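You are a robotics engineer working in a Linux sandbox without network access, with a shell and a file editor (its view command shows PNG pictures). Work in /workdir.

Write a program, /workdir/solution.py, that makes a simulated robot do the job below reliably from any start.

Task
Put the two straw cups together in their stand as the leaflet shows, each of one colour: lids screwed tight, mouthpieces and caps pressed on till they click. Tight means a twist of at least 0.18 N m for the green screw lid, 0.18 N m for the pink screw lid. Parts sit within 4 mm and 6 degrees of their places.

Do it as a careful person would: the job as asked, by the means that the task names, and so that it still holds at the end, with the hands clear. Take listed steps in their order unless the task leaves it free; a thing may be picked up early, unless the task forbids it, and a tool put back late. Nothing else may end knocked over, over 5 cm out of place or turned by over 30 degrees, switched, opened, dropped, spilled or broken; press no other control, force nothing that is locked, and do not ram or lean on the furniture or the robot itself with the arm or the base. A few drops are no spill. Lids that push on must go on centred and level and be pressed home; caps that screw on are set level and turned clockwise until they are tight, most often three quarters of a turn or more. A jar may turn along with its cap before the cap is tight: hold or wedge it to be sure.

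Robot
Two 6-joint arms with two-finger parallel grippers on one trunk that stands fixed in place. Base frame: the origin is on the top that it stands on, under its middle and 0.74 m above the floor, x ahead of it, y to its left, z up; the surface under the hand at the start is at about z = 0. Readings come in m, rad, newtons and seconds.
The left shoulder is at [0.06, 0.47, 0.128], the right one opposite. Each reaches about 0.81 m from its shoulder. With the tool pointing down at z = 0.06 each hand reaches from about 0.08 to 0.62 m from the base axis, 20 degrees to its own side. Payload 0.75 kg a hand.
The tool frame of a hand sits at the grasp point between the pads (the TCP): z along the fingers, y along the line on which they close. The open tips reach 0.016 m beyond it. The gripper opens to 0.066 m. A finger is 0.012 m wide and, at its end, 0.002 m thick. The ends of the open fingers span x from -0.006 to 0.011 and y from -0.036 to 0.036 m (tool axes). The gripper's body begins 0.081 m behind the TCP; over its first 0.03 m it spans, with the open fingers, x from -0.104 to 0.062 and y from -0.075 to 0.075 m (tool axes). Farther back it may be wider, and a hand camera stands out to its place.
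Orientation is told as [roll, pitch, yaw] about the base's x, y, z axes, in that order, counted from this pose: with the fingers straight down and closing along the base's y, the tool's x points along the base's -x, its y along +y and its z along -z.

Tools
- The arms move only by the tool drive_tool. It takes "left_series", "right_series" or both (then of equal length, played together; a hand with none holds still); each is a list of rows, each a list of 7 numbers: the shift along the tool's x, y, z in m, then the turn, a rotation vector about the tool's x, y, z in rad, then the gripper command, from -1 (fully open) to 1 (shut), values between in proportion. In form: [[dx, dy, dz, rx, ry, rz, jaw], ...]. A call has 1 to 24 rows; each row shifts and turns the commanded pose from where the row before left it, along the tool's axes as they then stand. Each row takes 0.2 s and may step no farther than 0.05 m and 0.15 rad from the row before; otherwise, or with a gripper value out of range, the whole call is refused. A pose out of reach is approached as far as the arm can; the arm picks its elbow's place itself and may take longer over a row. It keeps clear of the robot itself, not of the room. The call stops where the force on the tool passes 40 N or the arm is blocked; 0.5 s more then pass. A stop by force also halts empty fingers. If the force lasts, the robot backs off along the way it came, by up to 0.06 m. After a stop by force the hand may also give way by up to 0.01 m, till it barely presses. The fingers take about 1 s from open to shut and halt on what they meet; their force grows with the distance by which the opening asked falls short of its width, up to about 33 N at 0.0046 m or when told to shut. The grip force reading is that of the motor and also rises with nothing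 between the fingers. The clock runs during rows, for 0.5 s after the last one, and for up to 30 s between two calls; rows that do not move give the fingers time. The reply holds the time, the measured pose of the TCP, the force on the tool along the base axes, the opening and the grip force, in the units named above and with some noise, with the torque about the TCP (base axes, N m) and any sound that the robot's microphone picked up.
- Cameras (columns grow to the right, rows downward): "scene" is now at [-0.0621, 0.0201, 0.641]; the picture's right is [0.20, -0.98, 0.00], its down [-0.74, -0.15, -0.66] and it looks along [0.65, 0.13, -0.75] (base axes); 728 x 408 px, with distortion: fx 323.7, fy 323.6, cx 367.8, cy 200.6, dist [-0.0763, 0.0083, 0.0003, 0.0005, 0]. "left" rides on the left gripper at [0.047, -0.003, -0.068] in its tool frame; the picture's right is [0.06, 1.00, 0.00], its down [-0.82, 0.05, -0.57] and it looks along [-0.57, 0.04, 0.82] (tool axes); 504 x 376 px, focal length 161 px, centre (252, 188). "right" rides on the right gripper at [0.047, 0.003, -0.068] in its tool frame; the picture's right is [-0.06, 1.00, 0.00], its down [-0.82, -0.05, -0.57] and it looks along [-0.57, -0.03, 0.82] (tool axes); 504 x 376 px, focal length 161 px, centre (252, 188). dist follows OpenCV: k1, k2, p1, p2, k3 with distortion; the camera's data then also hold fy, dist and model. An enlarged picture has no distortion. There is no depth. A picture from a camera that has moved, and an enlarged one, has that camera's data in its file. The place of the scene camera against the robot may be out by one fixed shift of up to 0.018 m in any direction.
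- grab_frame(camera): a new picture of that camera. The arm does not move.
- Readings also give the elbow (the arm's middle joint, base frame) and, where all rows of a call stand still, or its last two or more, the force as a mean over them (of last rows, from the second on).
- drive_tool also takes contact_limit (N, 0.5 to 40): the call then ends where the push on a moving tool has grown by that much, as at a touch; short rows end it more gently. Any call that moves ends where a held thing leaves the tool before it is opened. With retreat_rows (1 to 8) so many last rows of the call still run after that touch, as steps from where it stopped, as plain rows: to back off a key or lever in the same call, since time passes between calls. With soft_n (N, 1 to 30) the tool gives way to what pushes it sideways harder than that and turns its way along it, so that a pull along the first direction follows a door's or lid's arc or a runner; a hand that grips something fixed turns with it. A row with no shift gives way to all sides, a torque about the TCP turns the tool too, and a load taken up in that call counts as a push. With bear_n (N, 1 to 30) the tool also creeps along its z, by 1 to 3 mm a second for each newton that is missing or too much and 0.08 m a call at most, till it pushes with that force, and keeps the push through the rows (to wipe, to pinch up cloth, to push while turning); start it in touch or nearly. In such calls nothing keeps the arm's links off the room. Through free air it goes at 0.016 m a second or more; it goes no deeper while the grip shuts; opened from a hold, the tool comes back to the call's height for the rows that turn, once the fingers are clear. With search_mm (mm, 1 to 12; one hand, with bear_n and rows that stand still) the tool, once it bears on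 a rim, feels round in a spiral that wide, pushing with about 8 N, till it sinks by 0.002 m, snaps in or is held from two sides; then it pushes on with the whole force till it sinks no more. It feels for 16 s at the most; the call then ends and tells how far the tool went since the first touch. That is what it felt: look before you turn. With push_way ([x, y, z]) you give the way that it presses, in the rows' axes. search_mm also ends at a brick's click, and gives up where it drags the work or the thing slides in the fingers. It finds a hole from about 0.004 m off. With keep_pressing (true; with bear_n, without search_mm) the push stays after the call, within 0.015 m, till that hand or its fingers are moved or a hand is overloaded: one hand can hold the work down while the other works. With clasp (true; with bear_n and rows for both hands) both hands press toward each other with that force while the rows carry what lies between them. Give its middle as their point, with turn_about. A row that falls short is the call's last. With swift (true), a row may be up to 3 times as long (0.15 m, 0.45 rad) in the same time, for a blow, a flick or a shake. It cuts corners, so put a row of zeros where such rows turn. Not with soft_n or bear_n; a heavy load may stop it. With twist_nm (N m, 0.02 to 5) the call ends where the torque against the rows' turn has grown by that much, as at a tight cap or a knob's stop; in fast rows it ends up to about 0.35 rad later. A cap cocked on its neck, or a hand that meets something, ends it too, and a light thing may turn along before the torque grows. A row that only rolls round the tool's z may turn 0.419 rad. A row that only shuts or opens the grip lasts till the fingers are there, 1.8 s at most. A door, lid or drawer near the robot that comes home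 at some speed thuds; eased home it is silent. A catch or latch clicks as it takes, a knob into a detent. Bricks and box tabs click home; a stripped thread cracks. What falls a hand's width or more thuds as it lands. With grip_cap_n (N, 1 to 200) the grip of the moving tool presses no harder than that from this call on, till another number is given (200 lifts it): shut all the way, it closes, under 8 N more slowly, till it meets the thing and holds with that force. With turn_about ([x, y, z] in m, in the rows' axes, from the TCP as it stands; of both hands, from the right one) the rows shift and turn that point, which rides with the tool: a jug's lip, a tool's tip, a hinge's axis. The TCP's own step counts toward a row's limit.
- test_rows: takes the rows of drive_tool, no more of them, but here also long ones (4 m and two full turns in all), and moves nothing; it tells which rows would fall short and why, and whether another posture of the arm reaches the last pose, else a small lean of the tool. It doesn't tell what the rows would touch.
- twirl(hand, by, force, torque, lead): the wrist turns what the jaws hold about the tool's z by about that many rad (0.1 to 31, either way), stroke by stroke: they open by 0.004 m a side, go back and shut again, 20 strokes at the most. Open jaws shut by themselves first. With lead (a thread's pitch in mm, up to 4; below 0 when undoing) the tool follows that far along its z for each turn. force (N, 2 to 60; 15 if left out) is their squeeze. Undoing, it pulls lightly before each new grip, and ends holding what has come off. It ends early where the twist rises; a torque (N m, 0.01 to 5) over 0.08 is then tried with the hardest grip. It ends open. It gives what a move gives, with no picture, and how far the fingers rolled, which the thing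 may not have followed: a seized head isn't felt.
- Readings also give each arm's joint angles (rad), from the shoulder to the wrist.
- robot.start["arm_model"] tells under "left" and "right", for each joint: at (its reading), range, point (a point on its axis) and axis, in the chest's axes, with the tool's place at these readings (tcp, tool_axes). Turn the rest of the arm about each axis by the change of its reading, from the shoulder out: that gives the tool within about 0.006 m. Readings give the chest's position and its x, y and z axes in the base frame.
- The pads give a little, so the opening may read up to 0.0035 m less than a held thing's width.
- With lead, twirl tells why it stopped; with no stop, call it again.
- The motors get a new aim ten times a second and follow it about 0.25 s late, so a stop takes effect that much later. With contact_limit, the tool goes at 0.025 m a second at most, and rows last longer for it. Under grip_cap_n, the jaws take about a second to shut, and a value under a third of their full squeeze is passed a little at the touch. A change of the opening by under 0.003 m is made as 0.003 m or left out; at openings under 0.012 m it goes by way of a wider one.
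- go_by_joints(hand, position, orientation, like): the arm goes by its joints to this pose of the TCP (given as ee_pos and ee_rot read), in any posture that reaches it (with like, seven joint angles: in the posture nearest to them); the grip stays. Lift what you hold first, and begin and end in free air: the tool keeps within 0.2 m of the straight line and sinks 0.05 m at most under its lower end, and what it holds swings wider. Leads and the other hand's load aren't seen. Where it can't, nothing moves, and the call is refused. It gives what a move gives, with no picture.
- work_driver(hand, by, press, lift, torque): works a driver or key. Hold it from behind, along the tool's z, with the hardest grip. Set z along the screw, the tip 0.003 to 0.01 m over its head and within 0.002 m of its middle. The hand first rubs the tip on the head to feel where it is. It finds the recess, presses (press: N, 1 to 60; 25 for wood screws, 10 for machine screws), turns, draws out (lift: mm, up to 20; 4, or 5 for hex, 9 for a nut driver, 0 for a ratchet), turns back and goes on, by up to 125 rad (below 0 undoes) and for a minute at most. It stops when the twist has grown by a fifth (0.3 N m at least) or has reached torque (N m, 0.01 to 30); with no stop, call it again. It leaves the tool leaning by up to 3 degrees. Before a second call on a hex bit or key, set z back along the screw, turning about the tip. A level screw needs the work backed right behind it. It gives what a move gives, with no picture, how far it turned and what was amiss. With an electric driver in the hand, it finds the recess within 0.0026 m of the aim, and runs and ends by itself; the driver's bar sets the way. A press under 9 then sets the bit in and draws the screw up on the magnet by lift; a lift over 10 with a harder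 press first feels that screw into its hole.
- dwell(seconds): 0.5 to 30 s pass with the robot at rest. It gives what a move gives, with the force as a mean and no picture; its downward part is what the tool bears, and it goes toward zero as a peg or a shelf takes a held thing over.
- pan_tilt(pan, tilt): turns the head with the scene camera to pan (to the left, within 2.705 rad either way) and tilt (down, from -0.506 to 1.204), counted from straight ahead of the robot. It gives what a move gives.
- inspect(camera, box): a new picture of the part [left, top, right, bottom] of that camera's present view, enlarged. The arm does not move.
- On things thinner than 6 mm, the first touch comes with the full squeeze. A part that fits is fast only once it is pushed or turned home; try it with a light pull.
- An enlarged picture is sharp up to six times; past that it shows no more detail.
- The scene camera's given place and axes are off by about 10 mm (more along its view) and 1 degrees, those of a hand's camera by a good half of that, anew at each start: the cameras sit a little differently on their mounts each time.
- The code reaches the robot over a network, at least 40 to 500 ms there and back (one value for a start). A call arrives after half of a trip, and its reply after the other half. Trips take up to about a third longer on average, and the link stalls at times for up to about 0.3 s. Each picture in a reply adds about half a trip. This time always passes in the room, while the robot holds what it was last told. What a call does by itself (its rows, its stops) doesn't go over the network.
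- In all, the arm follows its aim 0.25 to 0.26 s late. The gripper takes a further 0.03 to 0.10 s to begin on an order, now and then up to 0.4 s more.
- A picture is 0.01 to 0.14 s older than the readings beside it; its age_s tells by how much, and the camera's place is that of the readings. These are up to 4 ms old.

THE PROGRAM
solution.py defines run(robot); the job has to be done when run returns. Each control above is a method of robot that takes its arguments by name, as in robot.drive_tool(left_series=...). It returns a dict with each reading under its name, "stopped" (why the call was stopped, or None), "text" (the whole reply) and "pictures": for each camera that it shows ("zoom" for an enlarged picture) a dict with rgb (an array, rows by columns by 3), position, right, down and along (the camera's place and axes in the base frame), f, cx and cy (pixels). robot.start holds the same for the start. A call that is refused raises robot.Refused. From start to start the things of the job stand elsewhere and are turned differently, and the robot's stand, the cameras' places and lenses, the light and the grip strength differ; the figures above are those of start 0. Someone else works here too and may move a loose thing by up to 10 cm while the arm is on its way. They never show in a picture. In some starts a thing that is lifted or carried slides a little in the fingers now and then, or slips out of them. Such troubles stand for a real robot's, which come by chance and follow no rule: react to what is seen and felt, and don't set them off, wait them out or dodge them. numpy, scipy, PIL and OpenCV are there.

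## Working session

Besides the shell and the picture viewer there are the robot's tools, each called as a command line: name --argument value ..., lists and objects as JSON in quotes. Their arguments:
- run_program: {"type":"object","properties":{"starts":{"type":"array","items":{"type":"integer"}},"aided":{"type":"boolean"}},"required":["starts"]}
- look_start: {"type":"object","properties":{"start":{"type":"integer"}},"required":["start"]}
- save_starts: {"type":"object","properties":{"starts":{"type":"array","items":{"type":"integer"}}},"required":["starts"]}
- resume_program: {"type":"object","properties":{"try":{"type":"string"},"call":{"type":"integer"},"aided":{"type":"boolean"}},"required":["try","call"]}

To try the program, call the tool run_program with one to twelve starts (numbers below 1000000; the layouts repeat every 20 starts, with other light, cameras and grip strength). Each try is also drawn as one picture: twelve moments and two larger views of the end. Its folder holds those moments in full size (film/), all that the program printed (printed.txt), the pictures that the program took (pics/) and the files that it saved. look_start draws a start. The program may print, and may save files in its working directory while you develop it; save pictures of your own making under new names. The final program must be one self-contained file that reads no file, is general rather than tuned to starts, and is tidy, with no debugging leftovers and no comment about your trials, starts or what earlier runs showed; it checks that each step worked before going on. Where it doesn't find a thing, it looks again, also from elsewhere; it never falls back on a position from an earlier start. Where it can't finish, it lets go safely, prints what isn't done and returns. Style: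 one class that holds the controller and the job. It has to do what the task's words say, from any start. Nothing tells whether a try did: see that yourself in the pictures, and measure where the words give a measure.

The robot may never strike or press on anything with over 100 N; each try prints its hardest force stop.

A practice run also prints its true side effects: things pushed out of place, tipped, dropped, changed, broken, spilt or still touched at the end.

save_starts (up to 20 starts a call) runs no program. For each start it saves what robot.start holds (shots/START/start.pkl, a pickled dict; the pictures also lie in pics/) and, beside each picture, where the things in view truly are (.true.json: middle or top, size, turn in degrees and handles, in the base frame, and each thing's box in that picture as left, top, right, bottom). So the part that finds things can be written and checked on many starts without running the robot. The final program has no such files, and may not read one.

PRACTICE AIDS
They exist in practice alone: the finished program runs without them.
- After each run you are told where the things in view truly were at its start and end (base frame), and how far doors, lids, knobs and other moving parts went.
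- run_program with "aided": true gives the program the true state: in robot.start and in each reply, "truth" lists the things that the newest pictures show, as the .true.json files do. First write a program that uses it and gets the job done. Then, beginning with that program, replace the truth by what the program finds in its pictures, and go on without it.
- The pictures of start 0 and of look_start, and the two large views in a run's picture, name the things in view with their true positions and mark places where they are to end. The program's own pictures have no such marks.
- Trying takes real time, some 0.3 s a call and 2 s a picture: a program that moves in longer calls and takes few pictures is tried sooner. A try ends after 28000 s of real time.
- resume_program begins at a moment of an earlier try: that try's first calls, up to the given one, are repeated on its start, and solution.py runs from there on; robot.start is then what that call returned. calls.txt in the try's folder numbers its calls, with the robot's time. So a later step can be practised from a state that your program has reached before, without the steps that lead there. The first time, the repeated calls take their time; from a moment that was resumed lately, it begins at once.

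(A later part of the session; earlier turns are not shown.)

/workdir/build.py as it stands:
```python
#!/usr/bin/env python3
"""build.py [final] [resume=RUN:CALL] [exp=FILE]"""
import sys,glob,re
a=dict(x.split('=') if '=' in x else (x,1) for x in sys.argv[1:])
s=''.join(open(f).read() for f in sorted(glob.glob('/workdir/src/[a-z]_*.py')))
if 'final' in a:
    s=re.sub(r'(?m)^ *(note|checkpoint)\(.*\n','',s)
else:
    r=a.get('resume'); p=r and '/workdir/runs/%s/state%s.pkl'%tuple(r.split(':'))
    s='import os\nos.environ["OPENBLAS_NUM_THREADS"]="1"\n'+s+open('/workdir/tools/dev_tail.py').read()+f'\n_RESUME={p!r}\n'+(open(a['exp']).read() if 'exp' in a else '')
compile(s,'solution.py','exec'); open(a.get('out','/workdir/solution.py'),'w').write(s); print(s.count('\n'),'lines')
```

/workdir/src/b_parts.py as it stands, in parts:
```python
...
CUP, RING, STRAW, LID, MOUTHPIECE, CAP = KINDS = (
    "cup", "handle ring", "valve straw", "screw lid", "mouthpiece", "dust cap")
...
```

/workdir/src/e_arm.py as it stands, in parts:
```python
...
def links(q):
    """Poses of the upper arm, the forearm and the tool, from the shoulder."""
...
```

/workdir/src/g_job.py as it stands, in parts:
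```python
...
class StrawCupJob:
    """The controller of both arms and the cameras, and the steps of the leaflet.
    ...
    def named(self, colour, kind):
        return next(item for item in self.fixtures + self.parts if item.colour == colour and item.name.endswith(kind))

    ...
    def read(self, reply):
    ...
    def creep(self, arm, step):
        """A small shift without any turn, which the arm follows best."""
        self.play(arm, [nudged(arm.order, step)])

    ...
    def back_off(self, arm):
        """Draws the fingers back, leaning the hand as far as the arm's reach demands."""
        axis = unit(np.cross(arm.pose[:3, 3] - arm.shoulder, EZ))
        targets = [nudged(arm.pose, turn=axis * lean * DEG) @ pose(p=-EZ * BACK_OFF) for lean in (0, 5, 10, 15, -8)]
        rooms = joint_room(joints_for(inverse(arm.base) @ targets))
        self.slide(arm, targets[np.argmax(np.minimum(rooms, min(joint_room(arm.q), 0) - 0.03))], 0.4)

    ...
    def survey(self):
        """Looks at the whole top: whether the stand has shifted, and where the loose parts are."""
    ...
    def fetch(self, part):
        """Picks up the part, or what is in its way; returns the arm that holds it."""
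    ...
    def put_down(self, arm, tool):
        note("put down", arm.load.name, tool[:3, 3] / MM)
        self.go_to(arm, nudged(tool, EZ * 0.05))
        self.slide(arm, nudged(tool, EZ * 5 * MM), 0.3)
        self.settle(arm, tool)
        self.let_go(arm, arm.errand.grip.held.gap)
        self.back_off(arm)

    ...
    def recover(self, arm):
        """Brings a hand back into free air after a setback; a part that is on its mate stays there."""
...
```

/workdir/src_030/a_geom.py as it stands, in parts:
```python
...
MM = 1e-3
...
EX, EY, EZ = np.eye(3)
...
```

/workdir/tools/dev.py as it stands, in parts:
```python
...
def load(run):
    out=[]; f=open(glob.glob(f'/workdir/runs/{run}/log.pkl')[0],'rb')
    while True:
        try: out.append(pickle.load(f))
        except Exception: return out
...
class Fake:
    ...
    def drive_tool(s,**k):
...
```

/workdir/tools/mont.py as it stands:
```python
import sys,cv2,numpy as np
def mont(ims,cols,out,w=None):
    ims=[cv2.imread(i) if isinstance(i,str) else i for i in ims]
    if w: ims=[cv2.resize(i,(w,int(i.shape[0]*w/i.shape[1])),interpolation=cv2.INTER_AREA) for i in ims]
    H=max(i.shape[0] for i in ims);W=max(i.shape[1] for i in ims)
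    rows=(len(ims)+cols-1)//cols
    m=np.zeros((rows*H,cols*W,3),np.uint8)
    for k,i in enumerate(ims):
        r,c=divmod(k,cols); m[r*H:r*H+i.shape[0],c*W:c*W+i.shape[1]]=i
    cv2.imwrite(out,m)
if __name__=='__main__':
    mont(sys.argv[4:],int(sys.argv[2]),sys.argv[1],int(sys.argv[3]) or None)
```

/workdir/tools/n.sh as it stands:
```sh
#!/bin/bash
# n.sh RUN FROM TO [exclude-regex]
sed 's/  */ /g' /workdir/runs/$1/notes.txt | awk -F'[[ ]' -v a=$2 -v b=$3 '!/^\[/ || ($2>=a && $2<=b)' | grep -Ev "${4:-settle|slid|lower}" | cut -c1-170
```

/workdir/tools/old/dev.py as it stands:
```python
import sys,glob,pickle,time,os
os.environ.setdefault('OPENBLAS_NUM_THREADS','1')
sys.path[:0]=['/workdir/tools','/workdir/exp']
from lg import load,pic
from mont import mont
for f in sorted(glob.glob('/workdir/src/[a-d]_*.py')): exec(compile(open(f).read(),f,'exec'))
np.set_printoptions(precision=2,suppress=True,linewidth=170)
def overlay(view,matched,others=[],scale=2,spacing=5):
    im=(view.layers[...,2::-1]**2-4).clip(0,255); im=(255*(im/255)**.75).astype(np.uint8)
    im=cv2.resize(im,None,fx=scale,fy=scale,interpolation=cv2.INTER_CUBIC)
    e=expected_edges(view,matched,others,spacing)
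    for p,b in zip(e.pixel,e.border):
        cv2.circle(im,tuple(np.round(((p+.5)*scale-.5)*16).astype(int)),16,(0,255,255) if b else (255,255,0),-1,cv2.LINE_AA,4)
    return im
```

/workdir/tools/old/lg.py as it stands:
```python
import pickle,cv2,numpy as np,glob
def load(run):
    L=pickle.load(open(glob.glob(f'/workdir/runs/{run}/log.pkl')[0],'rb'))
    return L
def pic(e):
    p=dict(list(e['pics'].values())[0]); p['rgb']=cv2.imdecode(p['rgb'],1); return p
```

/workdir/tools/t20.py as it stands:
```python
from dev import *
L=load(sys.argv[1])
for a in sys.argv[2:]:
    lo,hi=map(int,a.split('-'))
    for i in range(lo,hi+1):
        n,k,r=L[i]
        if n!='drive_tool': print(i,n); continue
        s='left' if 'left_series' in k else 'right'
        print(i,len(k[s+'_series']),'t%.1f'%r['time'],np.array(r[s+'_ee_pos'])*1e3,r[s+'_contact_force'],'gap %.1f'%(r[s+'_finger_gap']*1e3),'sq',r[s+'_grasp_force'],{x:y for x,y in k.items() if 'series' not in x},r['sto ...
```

```bash
cd /workdir; grep -h -B1 -A0 "slipped out" runs/02[78]_*/notes.txt runs/030_*/notes.txt | cut -c1-150; echo; for r in runs/028_* runs/030_* runs/031_*; do echo $r $(grep gripped $r/notes.txt | awk '{printf "%s/%s ", $5,$6}' | sed 's/\.[0-9]*\//\//g; s/0 / /g'); done | cut -c1-250
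```

```text
[470 o111]   in hand [-0.36 -0.28 -0.89  0.1  -0.11 -0.03] 0.28
[471 o111] TROUBLE the pink screw lid has slipped out
--
[742 o179] HEARD thud
[742 o179] TROUBLE the green dust cap has slipped out

runs/028_start0 52/11.6 52/12.1 7/18.9 7/19.8 10/21.1 10/14.4 37/19.3 37/19.3 44/9.4 17/9.4 17/9.2 44/9.3 44/8.8
runs/028_start1 52/13.5 52/12.6 7/20.1 7/19.9 10/15.4 10/16.1 37/19.3 37/19.1 17/10.3 17/11.4 44/9.3 44/8.8
runs/028_start2 52/13.2 52/12.9 7/23.4 7/23.7 10/11.7 10/10.6 37/18.1 37/19.2 17/9.8 17/9.9 44/8.8 44/11.8
runs/028_start3 52/13.1 52/11.5 7/19.8 7/22.5 10/18.5 10/15.3 37/18.4 37/19.5 17/12.9 17/9.8 44/8.8 44/9.3
runs/028_start4 52/12.1 52/13.4 7/21.9 7/21.9 10/15.7 10/16.1 37/22.3 37/21.8 17/10.2 17/9.4 44/9.8
runs/028_start5 52/13.1 52/14.0 7/20.0 7/20.0 10/13.2 10/11.4 37/20.2 37/19.9 17/9.8 17/10.1 17/9.3 44/9.6 44/9.3
runs/028_start6 52/12.6 52/12.6 7/23.4 7/24.1 10/14.6 10/15.8 37/16.0 37/16.0 17/9.4 17/11.5 44/9.6 44/9.9
runs/028_start7 52/12.1 52/12.1 7/20.1 7/20.4 10/16.0 10/21.8 37/18.9 37/19.5 17/11.3 17/9.9 44/9.1 44/9.3
runs/028_start8 52/12.0 52/13.0 7/26.9 7/20.2 10/19.5 10/15.2 37/18.7 37/18.6 17/10.9 17/10.4 44/9.6 44/9.5
runs/028_start9 52/11.7 52/13.3 7/25.8 7/23.3 10/15.6 10/16.3 37/15.9 37/16.0 37/16.0 17/9.4 17/9.7 44/10.8 44/10.3
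runs/030_start12 52/12.3 52/13.1 7/28.0 7/22.9 10/18.4 10/15.4 37/19.0 37/19.4 17/10.5 17/12.7 44/8.6 44/9.0 44/9.1
runs/030_start13 52/12.6 52/11.3 7/21.9 7/20.2 10/21.1 10/19.9 37/18.8 37/18.0 38/9.1 17/9.9 17/10.6 44/8.4 44/9.0
runs/030_start14 52/12.0 52/14.6 7/25.0 7/21.3 10/17.6 10/12.1 37/18.5 37/19.0 17/11.2 17/11.2 44/9.6 44/8.9
runs/030_start15 52/12.5 52/11.0 7/27.8 7/22.2 10/19.5 10/14.8 37/18.7 37/18.6 17/10.3 17/10.0 44/9.4 44/9.0
runs/030_start17 52/11.8 52/11.8 7/20.2 7/19.9 10/21.7 10/19.6 37/17.7 37/19.4 17/11.5 17/8.9 44/9.2 44/9.2
runs/030_start18 52/11.8 52/12.4 7/20.6 7/26.3 10/18.1 7/14.5 10/19.5 37/19.1 37/18.4 17/11.0 17/10.8 44/9.4 44/8.6
runs/030_start19 52/12.5 52/11.3 52/12.4 7/27.5 7/19.6 10/18.9 10/19.7 37/18.7 37/19.4 17/9.1 17/11.5 44/9.1 44/9.5
runs/030_start24 52/12.4 52/11.2 7/21.2 7/29.3 10/21.3 10/19.7 37/19.0 37/19.2 17/9.4 17/12.0 44/9.6 55/9.4 44/10.2
runs/031_start100 52/12.2 52/12.2 7/21.8 7/22.1 7/22.3 10/16.4 10/11.5 37/22.3 44/10.6 17/9.5 44/9.7
runs/031_start101 52/12.3 52/11.6 52/11.5 7/20.8 7/20.0 10/18.8 10/18.2 10/15.6 37/19.1 37/19.7 37/18.1 37/19.6 17/10.7 17/11.8 17/10.3 44/8.8 44/9.4
runs/031_start102 52/12.0 58/12.4 52/11.6 7/19.4 7/20.2 10/21.6 10/17.6 10/18.0 37/18.9 37/18.7 17/10.5 17/9.4 17/9.2 17/12.0 44/9.4 44/9.0 44/9.1
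runs/031_start103 52/14.3 52/14.4 7/18.9 7/17.9 10/18.2 10/18.0 10/16.7 37/17.7 37/17.6 59/18.0 59/17.5 59/18.0 59/18.0 17/9.7 17/8.4 17/9.4 17/9.1 44/8.7 44/9.5 44/8.6
runs/031_start105 52/14.0 52/11.8 7/23.6 7/21.4 7/27.4 7/27.9 10/20.8 10/14.2 10/16.9 37/17.4 37/18.8 59/16.8 37/17.6 17/9.4 17/9.4 17/10.0 44/8.6 44/8.9
runs/031_start106 52/12.4 52/11.5 7/28.0 7/20.5 7/20.1 7/19.5 10/20.5 10/20.0 7/14.2 10/21.0 37/19.0 37/18.9 17/8.7 17/11.1 17/10.3 44/9.3 44/9.2
runs/031_start107 52/12.8 52/12.3 52/12.1 7/19.5 7/20.0 7/20.1 7/20.4 10/19.5 10/16.6 7/14.5 10/18.1 37/19.6 37/19.3 17/10.8 17/9.3 17/11.9 17/8.8 44/9.1 44/8.3
runs/031_start108 52/12.5 52/11.9 58/12.6 7/22.2 7/22.5 7/21.2 10/14.5 10/14.4 7/13.2 10/14.9 37/17.3 37/17.6 37/18.1 17/11.0 17/9.9 17/8.9 17/11.5 44/9.5 44/10.0 44/8.8
runs/031_start110 52/11.7 52/12.3 7/20.5 7/23.5 7/20.3 10/19.3 10/15.2 37/18.0 59/18.0 59/18.8 59/19.0 37/18.1 37/19.3 17/9.6 17/11.1 44/9.8 44/8.7 44/8.6 44/8.9 44/8.8 44/9.6
runs/031_start111 52/12.8 52/12.5 52/12.2 7/22.5 7/24.0 10/15.4 10/14.0 10/15.6 37/17.6 37/17.2 37/17.6 17/10.7 17/12.3 17/9.8 44/10.0 44/10.0 44/9.4
```

```bash
cd /workdir/runs/031_start110; python3 ../../tools/mont.py /tmp/m.png 3 560 o211_* o212_* o214_* o215_* o220_* o221_*; cd ../../tools; cat > t21.py <<'E'
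from dev import *
L=load(sys.argv[1]); prev=None
for i,(n,k,r) in enumerate(L):
    for x in r.get('truth',[]):
        if x['name']==sys.argv[2]:
            s=(x['centre'],x['yaw'],x['tilt'])
            if s!=prev and i>=int(sys.argv[3]) and i<=int(sys.argv[4]): print(i,n,s)
            prev=s
E
python3 t21.py 031_start110 'green dust cap' 0 1070
```

```text
0 start ([0.27, 0.146, 0.031], -40.0, 90)
1022 drive_tool ([0.283, 0.148, 0.031], -41.0, 90)
1036 drive_tool ([0.282, 0.156, 0.031], -42.0, 90)
1050 drive_tool ([0.283, 0.156, 0.031], -42.0, 90)
1051 drive_tool ([0.228, 0.212, 0.031], 125.0, 93)
1052 drive_tool ([-0.048, 0.279, 0.022], 172.0, 90)
1063 drive_tool ([-0.049, 0.28, 0.022], 171.0, 90)
1064 drive_tool ([-0.877, 0.771, -0.703], -150.0, 134)
1065 drive_tool ([-0.906, 0.816, -0.718], -110.0, 90)
```

View /tmp/m.png

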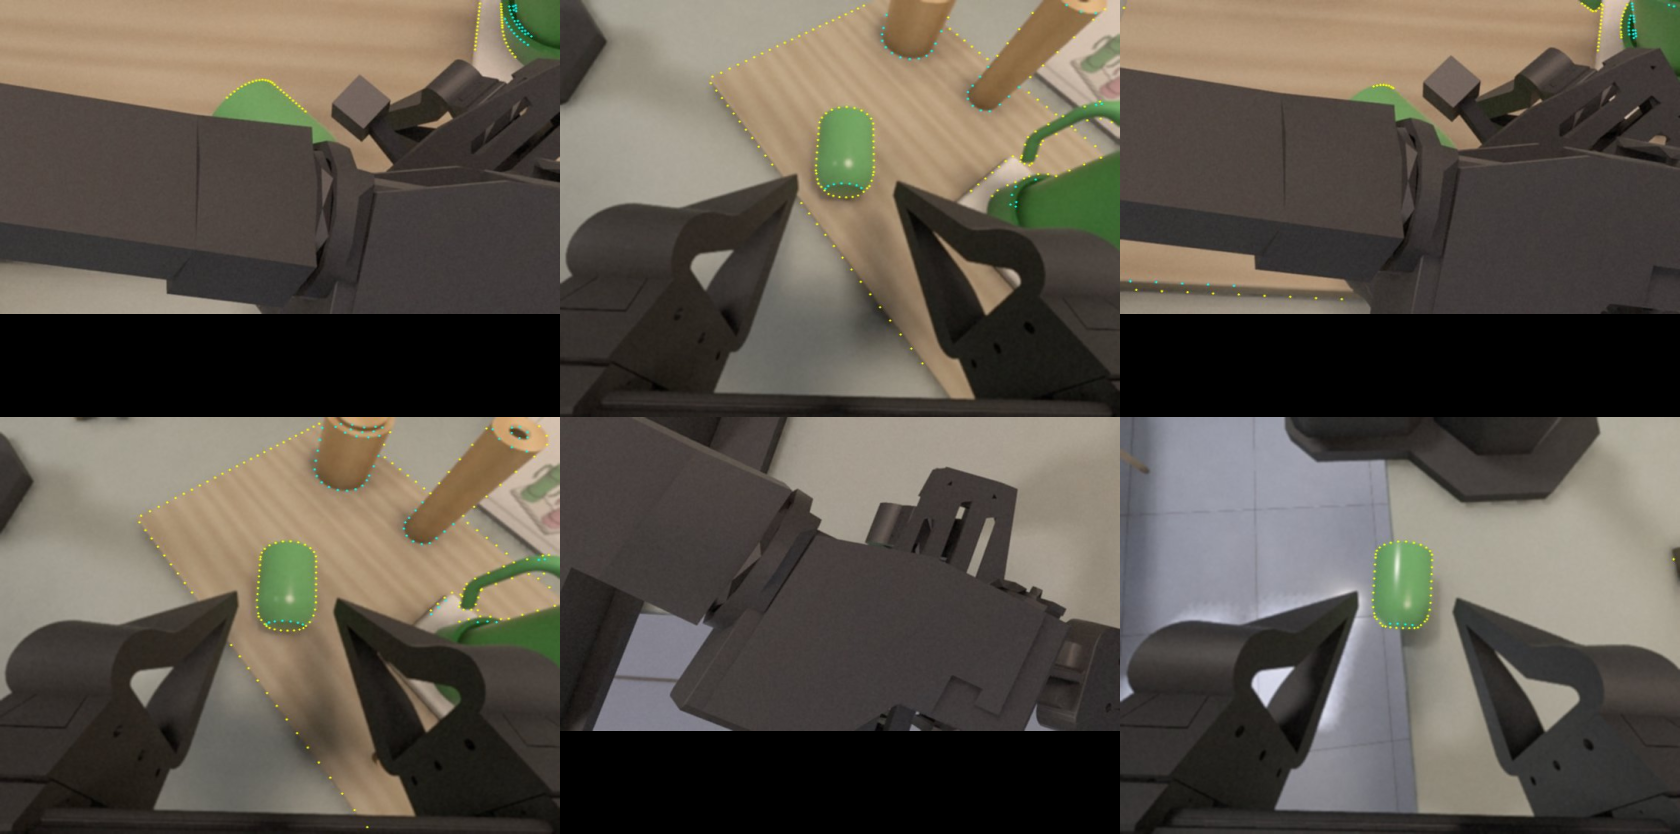

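```bash
cd /workdir; cat > solution.py <<'E'
import numpy as np
from scipy.spatial.transform import Rotation as Ro
DOWN=np.diag([-1.,1,-1])
def run(robot):
    r=robot.start
    R=Ro.from_euler('xyz',r['left_ee_rot']).as_matrix()@DOWN
    for k in range(24):
        d=R.T@[0,0,.003]
        r=robot.drive_tool(left_series=[[*map(float,d),0,0,0,1.]])
        t=[x for x in r.get('truth',[]) if x['name']=='green dust cap']
        print(k,r['time'],r['left_ee_pos'][2],r['left_finger_gap'],r['left_grasp_force'],t and (t[0]['centre'],t[0]['yaw'],t[0]['tilt']),r['stopped'] and 'STOP')
        if r['left_finger_gap']<.02: break
E
```

```text
(no output)
```

resume_program --try "031_start110" --call 1021 --aided true

```text
start 110: the program ran to its end; ended at 1488 s after 10 calls; force stops 0; side effects: cups green cover is still touched; picture: runs/032_start110/film.png
truly, at the start (base frame, m): green cup middle [0.235, -0.005, 0.055], turned 27.0 degrees; green handle ring middle [0.497, 0.288, 0.024], turned -35.0 degrees; green valve straw middle [0.373, 0.125, 0.027], turned 15.0 degrees; pink cup middle [0.232, -0.246, 0.055], turned 167.0 degrees; pink handle ring middle [0.438, -0.335, 0.039], turned -90.0 degrees; pink valve straw middle [0.203, -0.137, 0.057], turned -26.0 degrees; green screw lid middle [0.105, 0.09, 0.014], turned -69.0 degrees; green mouthpiece middle [0.261, -0.081, 0.017], turned -155.0 degrees; green dust cap middle [0.27, 0.146, 0.031], turned -40.0 degrees; pink screw lid middle [0.275, -0.34, 0.023], turned -90.0 degrees; pink mouthpiece middle [0.207, -0.355, 0.008], turned 154.0 degrees; pink dust cap middle [0.523, -0.353, 0.022], turned 156.0 degrees; yellow t-shirt middle [0.335, 0.568, 0.032], its own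 corners (two of the hem, then the upper outer ends) [[0.34, 0.489, 0.001], [0.332, 0.561, 0.001], [0.434, 0.617, 0.001], [0.259, 0.513, 0.001]], the middle of its top edge [0.358, 0.652, 0.005], 21% lying open
truly, at the end (base frame, m): green cup middle [0.359, 0.017, 0.065], turned 41.0 degrees; green handle ring middle [0.359, 0.016, 0.074], turned -92.0 degrees; green valve straw middle [0.36, 0.016, 0.088], turned -25.0 degrees; pink cup middle [0.358, -0.12, 0.065], turned 159.0 degrees; pink handle ring middle [0.358, -0.12, 0.074], turned -90.0 degrees; green screw lid middle [0.359, 0.017, 0.111], turned 165.0 degrees; green mouthpiece middle [0.36, 0.016, 0.146], turned 51.0 degrees; pink screw lid middle [0.358, -0.12, 0.111], turned 92.0 degrees; pink mouthpiece middle [0.358, -0.121, 0.146], turned -72.0 degrees; pink dust cap middle [0.525, -0.351, 0.022], turned 66.0 degrees; white cup stand middle [0.359, -0.051, 0.024], turned -90.0 degrees; straw cup board middle [0.36, -0.05, 0.044], turned -90.0 degrees; straw cup leaflet middle [0.627, -0.072, 0.133], turned -92.0 degrees; yellow t-shirt middle [0.335, 0.568, 0.032], its own corners (two of the hem, then the upper outer ends) [[0.34, 0.489, 0.001], [0.332, 0.561, 0.001], [0.434, 0.617, 0.001], [0.259, 0.513, 0.001]], the middle of its top edge [0.358, 0.652, 0.005], 21% lying open
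0 1477.7 0.0307 0.0429 9.6 ([0.27, 0.146, 0.032], -41.0, 90) None
1 1478.7 0.0335 0.0429 9.7 ([0.27, 0.146, 0.035], -41.0, 90) None
2 1479.7 0.0351 0.0429 9.2 ([0.27, 0.147, 0.037], -41.0, 90) None
3 1480.6 0.0383 0.0429 9.3 ([0.27, 0.148, 0.04], -41.0, 90) None
4 1481.6 0.0411 0.0429 9.7 ([0.27, 0.148, 0.042], -41.0, 90) None
5 1482.6 0.0448 0.0432 0.3 ([0.27, 0.148, 0.046], -42.0, 91) None
6 1483.5 0.0475 0.0429 0.6 ([0.271, 0.15, 0.034], -48.0, 92) None
7 1485.0 0.0546 0.0327 5.4 ([0.274, 0.152, 0.031], -42.0, 90) None
8 1486.5 0.0583 0.0231 1.2 ([0.274, 0.152, 0.031], -42.0, 90) STOP
9 1487.8 0.0618 0.0075 0.8 ([0.275, 0.151, 0.031], -42.0, 90) STOP
```

```bash
cd /workdir
cat > exp/e6.py <<'E'
def _experiment(job):
    arm=job.arms[0]; job.read(job.robot._robot.start)
    for a in job.arms: a.order=links(a.reading)[2]
    job.set_gap(arm,.057); job.back_off(arm); part=job.named('green',CAP)
    def truth():
        return np.array([x['centre'] for x in job.robot.grab_frame(camera='left')['truth']+job.robot.grab_frame(camera='scene')['truth'] if x['name']==part.name][:1] or [[9,9,9]])[0]
    sg=StrawCupJob.set_gap; at=[None]
    def set_gap(self,arm,gap,**o):
        sg(self,arm,_GAP if gap==0 else gap,**o)
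        if gap==0: at[0]=truth(); print('grip',arm.gap,arm.squeeze,end=' ')
    StrawCupJob.set_gap=set_gap
    for k in range(7):
        try:
            job.survey()
            if part.pose is None: break
            a=job.fetch(part); job.robot.dwell(seconds=2); job.creep(a,EZ*MM); print('held',a.gap,a.squeeze); job.put_down(a,a.errand.tool)
        except RuntimeError as e:
            st=job.reply['stopped']; job.robot.dwell(seconds=4); print(str(e)[-12:],st and st[:16],(truth()-at[0])/MM)
            for a in job.arms: job.recover(a)
_GAP=.040
E
./build.py resume=031_start110:1007 exp=exp/e6.py
```

```text
2041 lines
```

resume_program --try "031_start110" --call 1021 --aided true

```text
start 110: the program ran to its end; ended at 1649 s after 102 calls; force stops 0; side effects: cups green cover on the floor; picture: runs/033_start110/film.png
truly, at the start (base frame, m): green cup middle [0.235, -0.005, 0.055], turned 27.0 degrees; green handle ring middle [0.497, 0.288, 0.024], turned -35.0 degrees; green valve straw middle [0.373, 0.125, 0.027], turned 15.0 degrees; pink cup middle [0.232, -0.246, 0.055], turned 167.0 degrees; pink handle ring middle [0.438, -0.335, 0.039], turned -90.0 degrees; pink valve straw middle [0.203, -0.137, 0.057], turned -26.0 degrees; green screw lid middle [0.105, 0.09, 0.014], turned -69.0 degrees; green mouthpiece middle [0.261, -0.081, 0.017], turned -155.0 degrees; green dust cap middle [0.27, 0.146, 0.031], turned -40.0 degrees; pink screw lid middle [0.275, -0.34, 0.023], turned -90.0 degrees; pink mouthpiece middle [0.207, -0.355, 0.008], turned 154.0 degrees; pink dust cap middle [0.523, -0.353, 0.022], turned 156.0 degrees; yellow t-shirt middle [0.335, 0.568, 0.032], its own corners (two of the hem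, then the upper outer ends) [[0.34, 0.489, 0.001], [0.332, 0.561, 0.001], [0.434, 0.617, 0.001], [0.259, 0.513, 0.001]], the middle of its top edge [0.358, 0.652, 0.005], 21% lying open
truly, at the end (base frame, m): green cup middle [0.359, 0.017, 0.065], turned 41.0 degrees; green handle ring middle [0.359, 0.016, 0.074], turned -92.0 degrees; pink cup middle [0.358, -0.12, 0.065], turned 159.0 degrees; pink handle ring middle [0.358, -0.12, 0.074], turned -90.0 degrees; green screw lid middle [0.359, 0.017, 0.111], turned 165.0 degrees; green mouthpiece middle [0.36, 0.016, 0.146], turned 51.0 degrees; green dust cap middle [-0.126, -0.699, -0.718], turned 67.0 degrees; pink screw lid middle [0.358, -0.12, 0.111], turned 92.0 degrees; pink mouthpiece middle [0.358, -0.121, 0.146], turned -72.0 degrees; pink dust cap middle [0.525, -0.351, 0.022], turned 66.0 degrees; yellow t-shirt middle [0.335, 0.568, 0.032], its own corners (two of the hem, then the upper outer ends) [[0.34, 0.489, 0.001], [0.332, 0.561, 0.001], [0.434, 0.617, 0.001], [0.259, 0.513, 0.001]], the middle of its top edge [0.358, 0.652, 0.005], 21% lying open
grip 0.0435 8.3 held 0.0435 9.0
grip 0.0435 10.1 held 0.0435 9.3
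grip 0.0438 8.9 held 0.0438 8.6
grip 0.0429 9.7  slipped out stopped in row 7 [-355. -561. -686.]
```

```bash
cd /workdir/tools; python3 t21.py 033_start110 'green dust cap' 0 200 | tail -12; python3 t20.py 033_start110 84-94; tail -12 ../runs/033_start110/notes.txt | cut -c1-200; grep -c . ../runs/027_*/notes.txt | head -0; grep -h "TROUBLE" ../runs/027_*/notes.txt | sed 's/^\[[^]]*\]//' | sort | uniq -c | sort -rn | head -20
```

```text
72 drive_tool ([0.277, 0.138, 0.078], -42.0, 90)
73 drive_tool ([0.278, 0.138, 0.038], -42.0, 90)
74 drive_tool ([0.278, 0.138, 0.035], -42.0, 90)
75 drive_tool ([0.277, 0.138, 0.032], -42.0, 90)
76 drive_tool ([0.273, 0.141, 0.031], -42.0, 90)
77 drive_tool ([0.269, 0.145, 0.031], -40.0, 90)
91 drive_tool ([0.269, 0.144, 0.031], -40.0, 90)
94 drive_tool ([0.241, 0.184, 0.031], 141.0, 90)
95 dwell ([-0.125, -0.203, -0.669], -107.0, 23)
96 grab_frame ([-0.086, -0.417, -0.655], -4.0, 91)
97 grab_frame ([-0.038, -0.601, -0.7], 21.0, 126)
98 drive_tool ([-0.126, -0.699, -0.718], 67.0, 90)
84 13 t1622.5 [234.  112.2  60.8] [-0.3, -1.3, 2.0] gap 57.9 sq 0.1 {} None None
85 inspect
86 grab_frame
87 6 t1625.4 [249.9 128.9  39.6] [0.0, -6.3, -1.7] gap 57.9 sq 0.2 {} None None
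88 6 t1627.4 [258.1 138.9  30.1] [0.2, -7.1, -1.7] gap 57.9 sq 0.1 {} None None
89 2 t1628.6 [258.5 140.8  28.7] [0.4, -6.7, -2.5] gap 57.9 sq 0.1 {} None None
90 2 t1629.8 [258.8 141.   29. ] [1.2, -7.0, -2.6] gap 57.9 sq 0.1 {} None None
91 3 t1632.1 [259.7 140.9  29.5] [1.3, -4.5, -0.1] gap 42.9 sq 9.7 {'grip_cap_n': 11} None None
92 grab_frame
93 grab_frame
94 7 t1635.8 [260.  142.1  75. ] [0.4, -1.5, 1.0] gap 40.5 sq 0.0 {} stopped in row 7 (left hand): the held thing left the tool; the commanded pose is now the measured one None
[1089 o10] plan green dust cap left 0.54 0.00 0.32 0.22 tilt 49.82 40.00  44.40 57.40 0
[1093 o12]   measure [ 0.09  0.05 -0.77  0.12 -0.09  0.07] green dust cap 1.00 57 1.00 6  
[1093 o12]   pick moved [ 0.83  0.26 -0.43  0.12 -0.01  0.34] 7.93 7.23
[1094 o12]   slid [-0.36  0.29  2.24 -0.22 -0.05  0.05]
[1095 o12]   slid [-1.31 -0.9   1.93 -0.46 -0.02  0.03]
[1095 o12]   settle [ 1.14  2.01 -0.35] -1.70
[1096 o12]   settle [0.72 0.09 1.02] -2.50
[1097 o12]   settle [ 0.41 -0.09  0.71] -2.60
[1100 o12]   gripped 42.90 44.40 9.70
[1102 o12] HEARD thud, thud
[1109 o12]   stand [-0.49 -0.26  0.   -0.   -0.   -0.24]
[1109 o13] cpu 7.88 sim 1647.10
     13  TROUBLE no hand can get at the green mouthpiece
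      6  TROUBLE the pink mouthpiece is nowhere to be seen
      6  TROUBLE the green handle ring isn't in the fingers as it should be
      6  TROUBLE no hand can get at the pink screw lid
      4  TROUBLE the pink mouthpiece has moved
      3  TROUBLE the green mouthpiece has moved
      2  TROUBLE the pink cup isn't in the fingers as it should be
      2  TROUBLE the green screw lid has moved
      2  TROUBLE the green dust cap has moved
      2  TROUBLE the green cup isn't in the fingers as it should be
      2  TROUBLE the green cup has moved
      2  TROUBLE stopped in row 2 (right hand): the held thing left the tool; the commanded pose is now the measured one
      1  TROUBLE the pink valve straw has turned in the fingers
      1  TROUBLE the pink mouthpiece hasn't clicked
      1  TROUBLE the pink cup isn't where it should be
      1  TROUBLE the green valve straw doesn't go on
      1  TROUBLE the green handle ring isn't where it should be
      1  TROUBLE the green cup isn't where it should be
      1  TROUBLE the fingers missed the pink cup
      1  TROUBLE the fingers missed the green valve straw
```

```bash
cd /workdir; cat > solution.py <<'E'
import numpy as np
from scipy.spatial.transform import Rotation as Ro
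DOWN=np.diag([-1.,1,-1])
def run(robot):
    r=robot.start
    R=Ro.from_euler('xyz',r['left_ee_rot']).as_matrix()@DOWN
    robot.drive_tool(left_series=[[0,0,0,0,0,0,1.]]*3,grip_cap_n=24)
    for k in range(14):
        d=R.T@[0,0,.004]
        r=robot.drive_tool(left_series=[[*map(float,d),0,0,0,1.]])
        t=[x for x in r.get('truth',[]) if x['name']=='green dust cap']
        print(k,r['time'],r['left_ee_pos'][2],r['left_finger_gap'],r['left_grasp_force'],t and (t[0]['centre'],t[0]['yaw'],t[0]['tilt']),r['stopped'] and 'STOP')
        if r['left_finger_gap']<.02: break
E
```

```text
(no output)
```

resume_program --try "031_start110" --call 1021 --aided true

```text
start 110: the program ran to its end; ended at 1492 s after 15 calls; force stops 0; side effects: cups green cover is still touched; picture: runs/034_start110/film.png
truly, at the start (base frame, m): green cup middle [0.235, -0.005, 0.055], turned 27.0 degrees; green handle ring middle [0.497, 0.288, 0.024], turned -35.0 degrees; green valve straw middle [0.373, 0.125, 0.027], turned 15.0 degrees; pink cup middle [0.232, -0.246, 0.055], turned 167.0 degrees; pink handle ring middle [0.438, -0.335, 0.039], turned -90.0 degrees; pink valve straw middle [0.203, -0.137, 0.057], turned -26.0 degrees; green screw lid middle [0.105, 0.09, 0.014], turned -69.0 degrees; green mouthpiece middle [0.261, -0.081, 0.017], turned -155.0 degrees; green dust cap middle [0.27, 0.146, 0.031], turned -40.0 degrees; pink screw lid middle [0.275, -0.34, 0.023], turned -90.0 degrees; pink mouthpiece middle [0.207, -0.355, 0.008], turned 154.0 degrees; pink dust cap middle [0.523, -0.353, 0.022], turned 156.0 degrees; yellow t-shirt middle [0.335, 0.568, 0.032], its own corners (two of the hem, then the upper outer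 ends) [[0.34, 0.489, 0.001], [0.332, 0.561, 0.001], [0.434, 0.617, 0.001], [0.259, 0.513, 0.001]], the middle of its top edge [0.358, 0.652, 0.005], 21% lying open
truly, at the end (base frame, m): green cup middle [0.359, 0.017, 0.065], turned 41.0 degrees; green handle ring middle [0.359, 0.016, 0.074], turned -92.0 degrees; pink cup middle [0.358, -0.12, 0.065], turned 159.0 degrees; pink handle ring middle [0.358, -0.12, 0.074], turned -90.0 degrees; green screw lid middle [0.359, 0.017, 0.111], turned 165.0 degrees; green mouthpiece middle [0.36, 0.016, 0.146], turned 51.0 degrees; green dust cap middle [0.269, 0.149, 0.083], turned -41.0 degrees; pink screw lid middle [0.358, -0.12, 0.111], turned 92.0 degrees; pink mouthpiece middle [0.358, -0.121, 0.146], turned -72.0 degrees; pink dust cap middle [0.525, -0.351, 0.022], turned 66.0 degrees; white cup stand middle [0.359, -0.051, 0.024], turned -90.0 degrees; straw cup board middle [0.36, -0.05, 0.044], turned -90.0 degrees; straw cup leaflet middle [0.627, -0.072, 0.133], turned -92.0 degrees; yellow t-shirt middle [0.335, 0.568, 0.032], its own corners (two of the hem, then the upper outer ends) [[0.34, 0.489, 0.001], [0.332, 0.561, 0.001], [0.434, 0.617, 0.001], [0.259, 0.513, 0.001]], the middle of its top edge [0.358, 0.652, 0.005], 21% lying open
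0 1479.0 0.0317 0.0426 21.8 ([0.27, 0.146, 0.033], -41.0, 90) None
1 1480.0 0.0346 0.0426 21.4 ([0.27, 0.147, 0.036], -41.0, 90) None
2 1481.0 0.0387 0.0426 22.3 ([0.27, 0.148, 0.04], -41.0, 90) None
3 1482.0 0.0429 0.0426 22.2 ([0.27, 0.148, 0.044], -41.0, 90) None
4 1482.9 0.0465 0.0426 22.0 ([0.27, 0.148, 0.048], -41.0, 90) None
5 1483.9 0.0504 0.0426 22.1 ([0.27, 0.148, 0.052], -41.0, 90) None
6 1484.9 0.0546 0.0426 22.1 ([0.27, 0.148, 0.056], -41.0, 90) None
7 1485.9 0.0585 0.0426 21.5 ([0.27, 0.148, 0.06], -41.0, 90) None
8 1486.8 0.0625 0.0426 22.0 ([0.27, 0.149, 0.064], -41.0, 90) None
9 1487.8 0.0663 0.0426 21.9 ([0.269, 0.149, 0.068], -41.0, 90) None
10 1488.8 0.0701 0.0426 21.6 ([0.269, 0.149, 0.071], -41.0, 90) None
11 1489.8 0.0738 0.0426 21.7 ([0.269, 0.149, 0.075], -41.0, 90) None
12 1490.8 0.0779 0.0426 22.2 ([0.269, 0.149, 0.079], -41.0, 90) None
13 1491.7 0.081 0.0426 21.8 ([0.269, 0.149, 0.083], -41.0, 90) None
```

```bash
cd /workdir; sed -i 's/grip_cap_n=24/grip_cap_n=11/' solution.py
```

```text
(no output)
```

resume_program --try "031_start110" --call 1021 --aided true

```text
start 110: the program ran to its end; ended at 1492 s after 15 calls; force stops 0; side effects: cups green cover is still touched; picture: runs/035_start110/film.png
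truly, at the start (base frame, m): green cup middle [0.235, -0.005, 0.055], turned 27.0 degrees; green handle ring middle [0.497, 0.288, 0.024], turned -35.0 degrees; green valve straw middle [0.373, 0.125, 0.027], turned 15.0 degrees; pink cup middle [0.232, -0.246, 0.055], turned 167.0 degrees; pink handle ring middle [0.438, -0.335, 0.039], turned -90.0 degrees; pink valve straw middle [0.203, -0.137, 0.057], turned -26.0 degrees; green screw lid middle [0.105, 0.09, 0.014], turned -69.0 degrees; green mouthpiece middle [0.261, -0.081, 0.017], turned -155.0 degrees; green dust cap middle [0.27, 0.146, 0.031], turned -40.0 degrees; pink screw lid middle [0.275, -0.34, 0.023], turned -90.0 degrees; pink mouthpiece middle [0.207, -0.355, 0.008], turned 154.0 degrees; pink dust cap middle [0.523, -0.353, 0.022], turned 156.0 degrees; yellow t-shirt middle [0.335, 0.568, 0.032], its own corners (two of the hem, then the upper outer ends) [[0.34, 0.489, 0.001], [0.332, 0.561, 0.001], [0.434, 0.617, 0.001], [0.259, 0.513, 0.001]], the middle of its top edge [0.358, 0.652, 0.005], 21% lying open
truly, at the end (base frame, m): green cup middle [0.359, 0.017, 0.065], turned 41.0 degrees; green handle ring middle [0.359, 0.016, 0.074], turned -92.0 degrees; pink cup middle [0.358, -0.12, 0.065], turned 159.0 degrees; pink handle ring middle [0.358, -0.12, 0.074], turned -90.0 degrees; green screw lid middle [0.359, 0.017, 0.111], turned 165.0 degrees; green mouthpiece middle [0.36, 0.016, 0.146], turned 51.0 degrees; green dust cap middle [0.269, 0.149, 0.083], turned -41.0 degrees; pink screw lid middle [0.358, -0.12, 0.111], turned 92.0 degrees; pink mouthpiece middle [0.358, -0.121, 0.146], turned -72.0 degrees; pink dust cap middle [0.525, -0.351, 0.022], turned 66.0 degrees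; white cup stand middle [0.359, -0.051, 0.024], turned -90.0 degrees; straw cup board middle [0.36, -0.05, 0.044], turned -90.0 degrees; straw cup leaflet middle [0.627, -0.072, 0.133], turned -92.0 degrees; yellow t-shirt middle [0.335, 0.568, 0.032], its own corners (two of the hem, then the upper outer ends) [[0.34, 0.489, 0.001], [0.332, 0.561, 0.001], [0.434, 0.617, 0.001], [0.259, 0.513, 0.001]], the middle of its top edge [0.358, 0.652, 0.005], 21% lying open
0 1479.0 0.0317 0.0429 9.4 ([0.27, 0.147, 0.033], -41.0, 90) None
1 1480.0 0.0346 0.0429 9.0 ([0.27, 0.147, 0.036], -41.0, 90) None
2 1481.0 0.0387 0.0429 9.9 ([0.27, 0.148, 0.04], -41.0, 90) None
3 1482.0 0.0429 0.0429 9.8 ([0.27, 0.148, 0.044], -41.0, 90) None
4 1482.9 0.0465 0.0429 9.6 ([0.27, 0.148, 0.048], -41.0, 90) None
5 1483.9 0.0504 0.0429 9.7 ([0.27, 0.148, 0.052], -41.0, 90) None
6 1484.9 0.0546 0.0429 9.7 ([0.27, 0.148, 0.056], -41.0, 90) None
7 1485.9 0.0585 0.0429 9.1 ([0.27, 0.148, 0.06], -41.0, 90) None
8 1486.8 0.0624 0.0429 9.6 ([0.27, 0.149, 0.064], -41.0, 90) None
9 1487.8 0.0663 0.0429 9.5 ([0.269, 0.149, 0.068], -41.0, 90) None
10 1488.8 0.07 0.0429 9.2 ([0.269, 0.149, 0.071], -41.0, 90) None
11 1489.8 0.0737 0.0429 9.3 ([0.269, 0.149, 0.075], -41.0, 90) None
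12 1490.8 0.0779 0.0429 9.8 ([0.269, 0.149, 0.079], -41.0, 90) None
13 1491.7 0.081 0.0429 9.4 ([0.269, 0.149, 0.083], -41.0, 90) None
```

```bash
cd /workdir
python3 - <<'E'
import json,glob,collections
c=collections.defaultdict(list)
for n in range(20):
    seen=set()
    for f in glob.glob(f'shots/{n}/pics/*.true.json'):
        d=json.load(open(f)); d=d if isinstance(d,list) else d.get('things',d.get('truth'))
        for x in d:
            if x['name'] not in seen and not x['name'].startswith(('green','pink')) or 'shirt' in x['name'] and x['name'] not in seen: seen.add(x['name']); c[x['name']].append((n,x.get('centre')))
for k,v in c.items(): print(k,len(v),v[:3])
E
tools/n.sh 031_start102 790 960 'settle|slid' | cut -c1-200 | awk '!/lower/ || NR%3==0' | head -90
```

```text
yellow t-shirt 3 [(0, [0.286, 0.668, 0.032]), (11, [0.335, 0.618, 0.032]), (18, [0.336, 0.668, 0.032])]
white cup stand 19 [(1, [0.31, 0.05, 0.024]), (2, [0.31, 0.05, 0.024]), (3, [0.36, 0.1, 0.024])]
straw cup board 19 [(1, [0.31, 0.05, 0.044]), (2, [0.31, 0.05, 0.044]), (3, [0.36, 0.1, 0.044])]
straw cup leaflet 19 [(1, [0.59, 0.079, 0.133]), (2, [0.592, 0.063, 0.133]), (3, [0.635, 0.1, 0.133])]
[790 o162] gripped 10.20 17.00 10.50
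[792 o163] measure [ 0.04 1.25 0.38 -0.47 -0.07 -0.31] green mouthpiece 1.00 39 0.88 8 
[792 o163] in hand [-0.07 0.37 0.34 0.31 -8.64 -0.11] 34.25
[796 o165] measure [-0.02 0.63 0.61 -0.1 -0.11 0. ] green mouthpiece 1.00 50 1.00 13 
[796 o165] off green mouthpiece [ 1.03 4.35 37.26] 0.77 34.68 mate [-2.19 66.5 32.02] 1.06
[799 o167] measure [-0.1 0.81 0.51 -0.2 0. -0.06] green mouthpiece 0.98 50 0.94 16 
[799 o167] off green mouthpiece [ 0.24 0.51 27.78] 0.33 2.15 mate [-2.38 66.36 31.94] 0.94
[800 o167] lower [-0.45 0.51 -8.37] 4.28 (0.70 2.10 0.70)
[803 o167] lower [ 0.69 0.36 -2.97] 4.28 (0.50 -5.20 1.60)
[807 o169] measure [0.04 0.57 0.05 0.01 0.08 0.01] green mouthpiece 0.98 45 1.00 14 
[807 o169] off green mouthpiece [-0.44 0.73 16.08] 0.43 1.19 mate [-2.47 66.22 31.94] 0.97
[808 o169] lower [ 0.34 -0.67 -6.68] 5.48 (0.10 -1.90 1.60)
[811 o169] lower [-0.22 -0.14 -3.04] 5.38 (-0.60 -4.20 1.70)
[814 o169] lower [-0.61 0.24 -0.08] 5.98 (0.00 -2.60 2.70)
[816 o171] measure [-0. 1.05 0.04 0.05 0.1 -0.03] green mouthpiece 0.98 42 1.00 16 
[816 o171] off green mouthpiece [0.37 0.36 9.02] 0.93 0.78 mate [-2.41 66.15 31.94] 0.98
[816 o171] lower [-0.37 -0.36 -9.02] 5.98 (0.00 -2.60 2.70)
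[819 o171] lower [-0.07 -0.26 -8.05] 10.88 (-0.10 0.80 3.40)
[822 o171] lower [ 0.16 -0.27 -2.41] 11.08 (0.90 -0.90 4.40)
[825 o171] lower [-0.02 -1.01 -0.93] 15.48 (0.10 -0.60 7.10)
[829 o171] WIDER green mouthpiece 0.22 54 0.17 30
[829 o173] measure [3.31 3.02 0.16 0.02 0.62 0.16] green mouthpiece 1.00 36 0.57 61 
[829 o173] off green mouthpiece [-20.19 -8.7 2.68] 15.61 0.00 mate [-2.68 66.92 31.94] 1.18
[829 o173] TROUBLE the green mouthpiece doesn't sit right
[832 o173] checkpoint 1211.60
[838 o173] stand [-0.21 -0.07 -0. 0. -0. 0.01]
[838 o174] plan green mouthpiece left 0.05 0.00 0.05 0.01 tilt 15.61 0.00 17.00 30.00 0
[841 o176] measure [-0.28 -0.86 0.64 0.05 -0.06 -0.13] green mouthpiece 0.78 9 1.00 31 
[841 o176] pick moved [-4.49 -2.57 0.12 0.77 -1.8 0.06] 7.85 12.02
[845 o176] gripped 15.90 17.00 9.40
[847 o177] measure [-1.15 -1.17 1.89 0.15 -0.3 -0. ] green mouthpiece 0.88 24 0.85 26 
[847 o177] in hand [ 0.33 -0.64 -2.52 0.24 1.42 -0.3 ] 4.36
[850 o179] measure [ 0.79 0.6 0.15 -0.17 0.22 -0.11] green mouthpiece 0.93 27 0.83 18 
[850 o179] off green mouthpiece [ 4.05 1.41 28.31] 1.05 1.01 mate [-3.2 66.87 31.96] 1.09
[853 o181] measure [ 0.81 0.46 0. -0.14 0.28 -0.15] green mouthpiece 0.83 24 0.84 19 
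[853 o181] off green mouthpiece [-0.28 1.03 26.4 ] 0.18 0.58 mate [-3.07 66.82 32.01] 0.86
[854 o181] lower [ 0.45 -0.89 -7.32] 4.84 (-1.10 1.70 1.10)
[857 o181] lower [ 0.9 1.01 -2.73] 5.64 (-0.10 -0.60 2.40)
[860 o181] lower [-0.61 -0.54 -0.02] 8.34 (-0.10 0.70 6.60)
[862 o183] measure [ 0.89 0.61 0.29 -0.14 0.14 -0.12] green mouthpiece 0.95 20 0.89 18 
[862 o183] off green mouthpiece [ 0.01 1.04 18.83] 0.41 1.60 mate [-2.91 66.72 32.01] 0.89
[862 o183] lower [-0.01 -1.04 -9.83] 8.34 (-0.10 0.70 6.60)
[866 o185] measure [ 0.81 0.45 -0.14 -0.21 0.12 0. ] green mouthpiece 0.90 20 0.88 17 
[866 o185] off green mouthpiece [ 1.19 0.7 18.6 ] 0.24 1.71 mate [-3.18 66.17 32.01] 0.91
[869 o187] measure [ 1. 0.61 0.29 -0.27 0.15 -0.07] green mouthpiece 0.95 21 0.89 19 
[869 o187] off green mouthpiece [-0.39 0.96 24.97] 0.32 0.77 mate [-2.75 65.82 32.01] 0.77
[871 o187] lower [-0.78 1. -8.63] -1.21 (3.40 -4.30 -0.30)
[874 o187] lower [-0.15 0.25 -3.32] -1.11 (3.90 -6.00 1.10)
[877 o187] lower [-0.24 0.08 -1.58] 2.59 (2.70 -4.80 4.80)
[880 o187] lower [-1.05 -0.03 -1.29] 7.79 (2.60 -3.40 8.70)
[883 o187] lower [-0.72 -0.4 -0.16] 10.29 (2.70 -1.80 11.00)
[885 o189] measure [ 0.88 0.99 -0.17 -0.11 0.1 -0.04] green mouthpiece 1.00 16 0.88 17 
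[885 o189] off green mouthpiece [-0.06 1.79 16.84] 3.12 0.85 mate [-2.19 65.24 32.01] 0.97
[888 o191] measure [ 0.84 0.58 -0.12 -0.19 0.12 -0.1 ] green mouthpiece 0.89 19 1.00 17 
[888 o191] off green mouthpiece [-1.98 -0.85 27.08] 0.45 1.51 mate [-2.12 64.68 32.01] 0.76
[889 o191] lower [ 0.39 0.67 -11.17] 3.85 (-2.40 3.30 -1.90)
[892 o191] lower [-0.84 0.49 -8.64] 4.95 (0.80 -0.90 1.00)
[895 o191] lower [-0.27 -0.15 -2.25] 3.95 (0.20 -0.80 0.40)
[898 o191] lower [ 0.16 -0.88 -0.71] 7.85 (2.70 -4.10 10.60)
[902 o193] measure [ 0.46 0.98 -0.24 -0.11 0.03 -0.11] green mouthpiece 0.94 16 0.94 17 
[902 o193] off green mouthpiece [ 0.17 1.18 16.05] 1.63 1.81 mate [-2. 64.35 32. ] 0.85
[903 o193] lower [-0.52 -0.64 -6.83] 10.85 (0.30 0.70 8.70)
[906 o195] measure [ 0.5 0.67 -0.4 -0.06 0.06 -0.11] green mouthpiece 0.94 16 1.00 16 
[906 o195] off green mouthpiece [ 0.05 0.69 15.53] 1.68 1.86 mate [-1.66 63.84 32. ] 0.81
[909 o197] measure [ 0.95 0.4 -0.18 -0.12 0.15 -0.04] green mouthpiece 0.95 19 1.00 15 
[909 o197] off green mouthpiece [-0.46 1.02 25.74] 0.43 2.96 mate [-1.38 63.29 31.99] 0.91
[909 o197] lower [ 0.46 -1.02 -8.74] 1.58 (-4.70 5.90 -3.60)
[912 o197] lower [-0.97 0.54 -8.13] 6.38 (-0.30 -0.60 1.80)
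[915 o197] lower [-0.03 -0.06 -0.74] 4.38 (1.20 -0.90 0.90)
[918 o199] measure [ 0.76 0.71 -0.35 -0.06 0.16 -0.13] green mouthpiece 1.00 16 0.94 16 
[918 o199] off green mouthpiece [-0.09 -0.21 16.27] 0.40 2.13 mate [-1.05 63.46 32. ] 1.01
[920 o199] HEARD snap
[922 o199] lower [ 0.13 0.01 -5.34] 8.38 (2.90 -3.80 9.50)
[926 o201] measure [ 0.96 0.67 -0.35 -0.15 0.14 -0.14] green mouthpiece 0.94 16 0.88 16 
[926 o201] off green mouthpiece [ 0.32 0.83 14.1 ] 1.14 1.37 mate [-1.13 62.96 32. ] 1.07
[926 o201] TROUBLE the green mouthpiece doesn't go on
[927 o201] checkpoint 1328.40
[928 o202] measure [ 0.46 1.06 -0.59 -0.23 0.04 -0.02] green mouthpiece 0.95 20 0.91 22 
[928 o202] in hand [-1.36 -0.31 -2.68 0.59 -1.68 -0.28] 0.52
[931 o204] measure [ 0.79 0.34 -0.2 -0.05 0.18 -0.12] green mouthpiece 1.00 21 1.00 16 
[931 o204] off green mouthpiece [ 1.51 1.67 34.06] 0.73 2.59 mate [-1.16 62.42 32.02] 1.31
[934 o206] measure [ 0.75 0.21 -0.44 0.01 0.25 -0.13] green mouthpiece 1.00 19 0.94 16 
[934 o206] off green mouthpiece [ 1.1 0.07 27.5 ] 0.11 2.50 mate [-1.07 62.28 32.04] 1.56
[936 o206] lower [ 0.14 0.87 -7.14] 6.28 (0.40 -1.40 2.10)
[939 o206] lower [ 0.69 0.29 -0.54] 5.08 (0.60 -1.50 2.00)
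[941 o208] measure [ 0.84 0.45 -0.53 0.06 0.25 -0.04] green mouthpiece 1.00 16 1.00 16 
[941 o208] off green mouthpiece [-0.24 1.51 17.53] 0.29 2.64 mate [-1.3 61.2 32.05] 1.72
[941 o208] lower [ 0.24 -1.51 -8.53] 5.08 (0.60 -1.50 2.00)
[944 o208] lower [-0.9 -0.56 -6.86] 3.38 (-4.30 6.00 -2.30)
[947 o208] lower [-0.75 0.55 -6.44] 6.58 (1.40 0.40 3.80)
```

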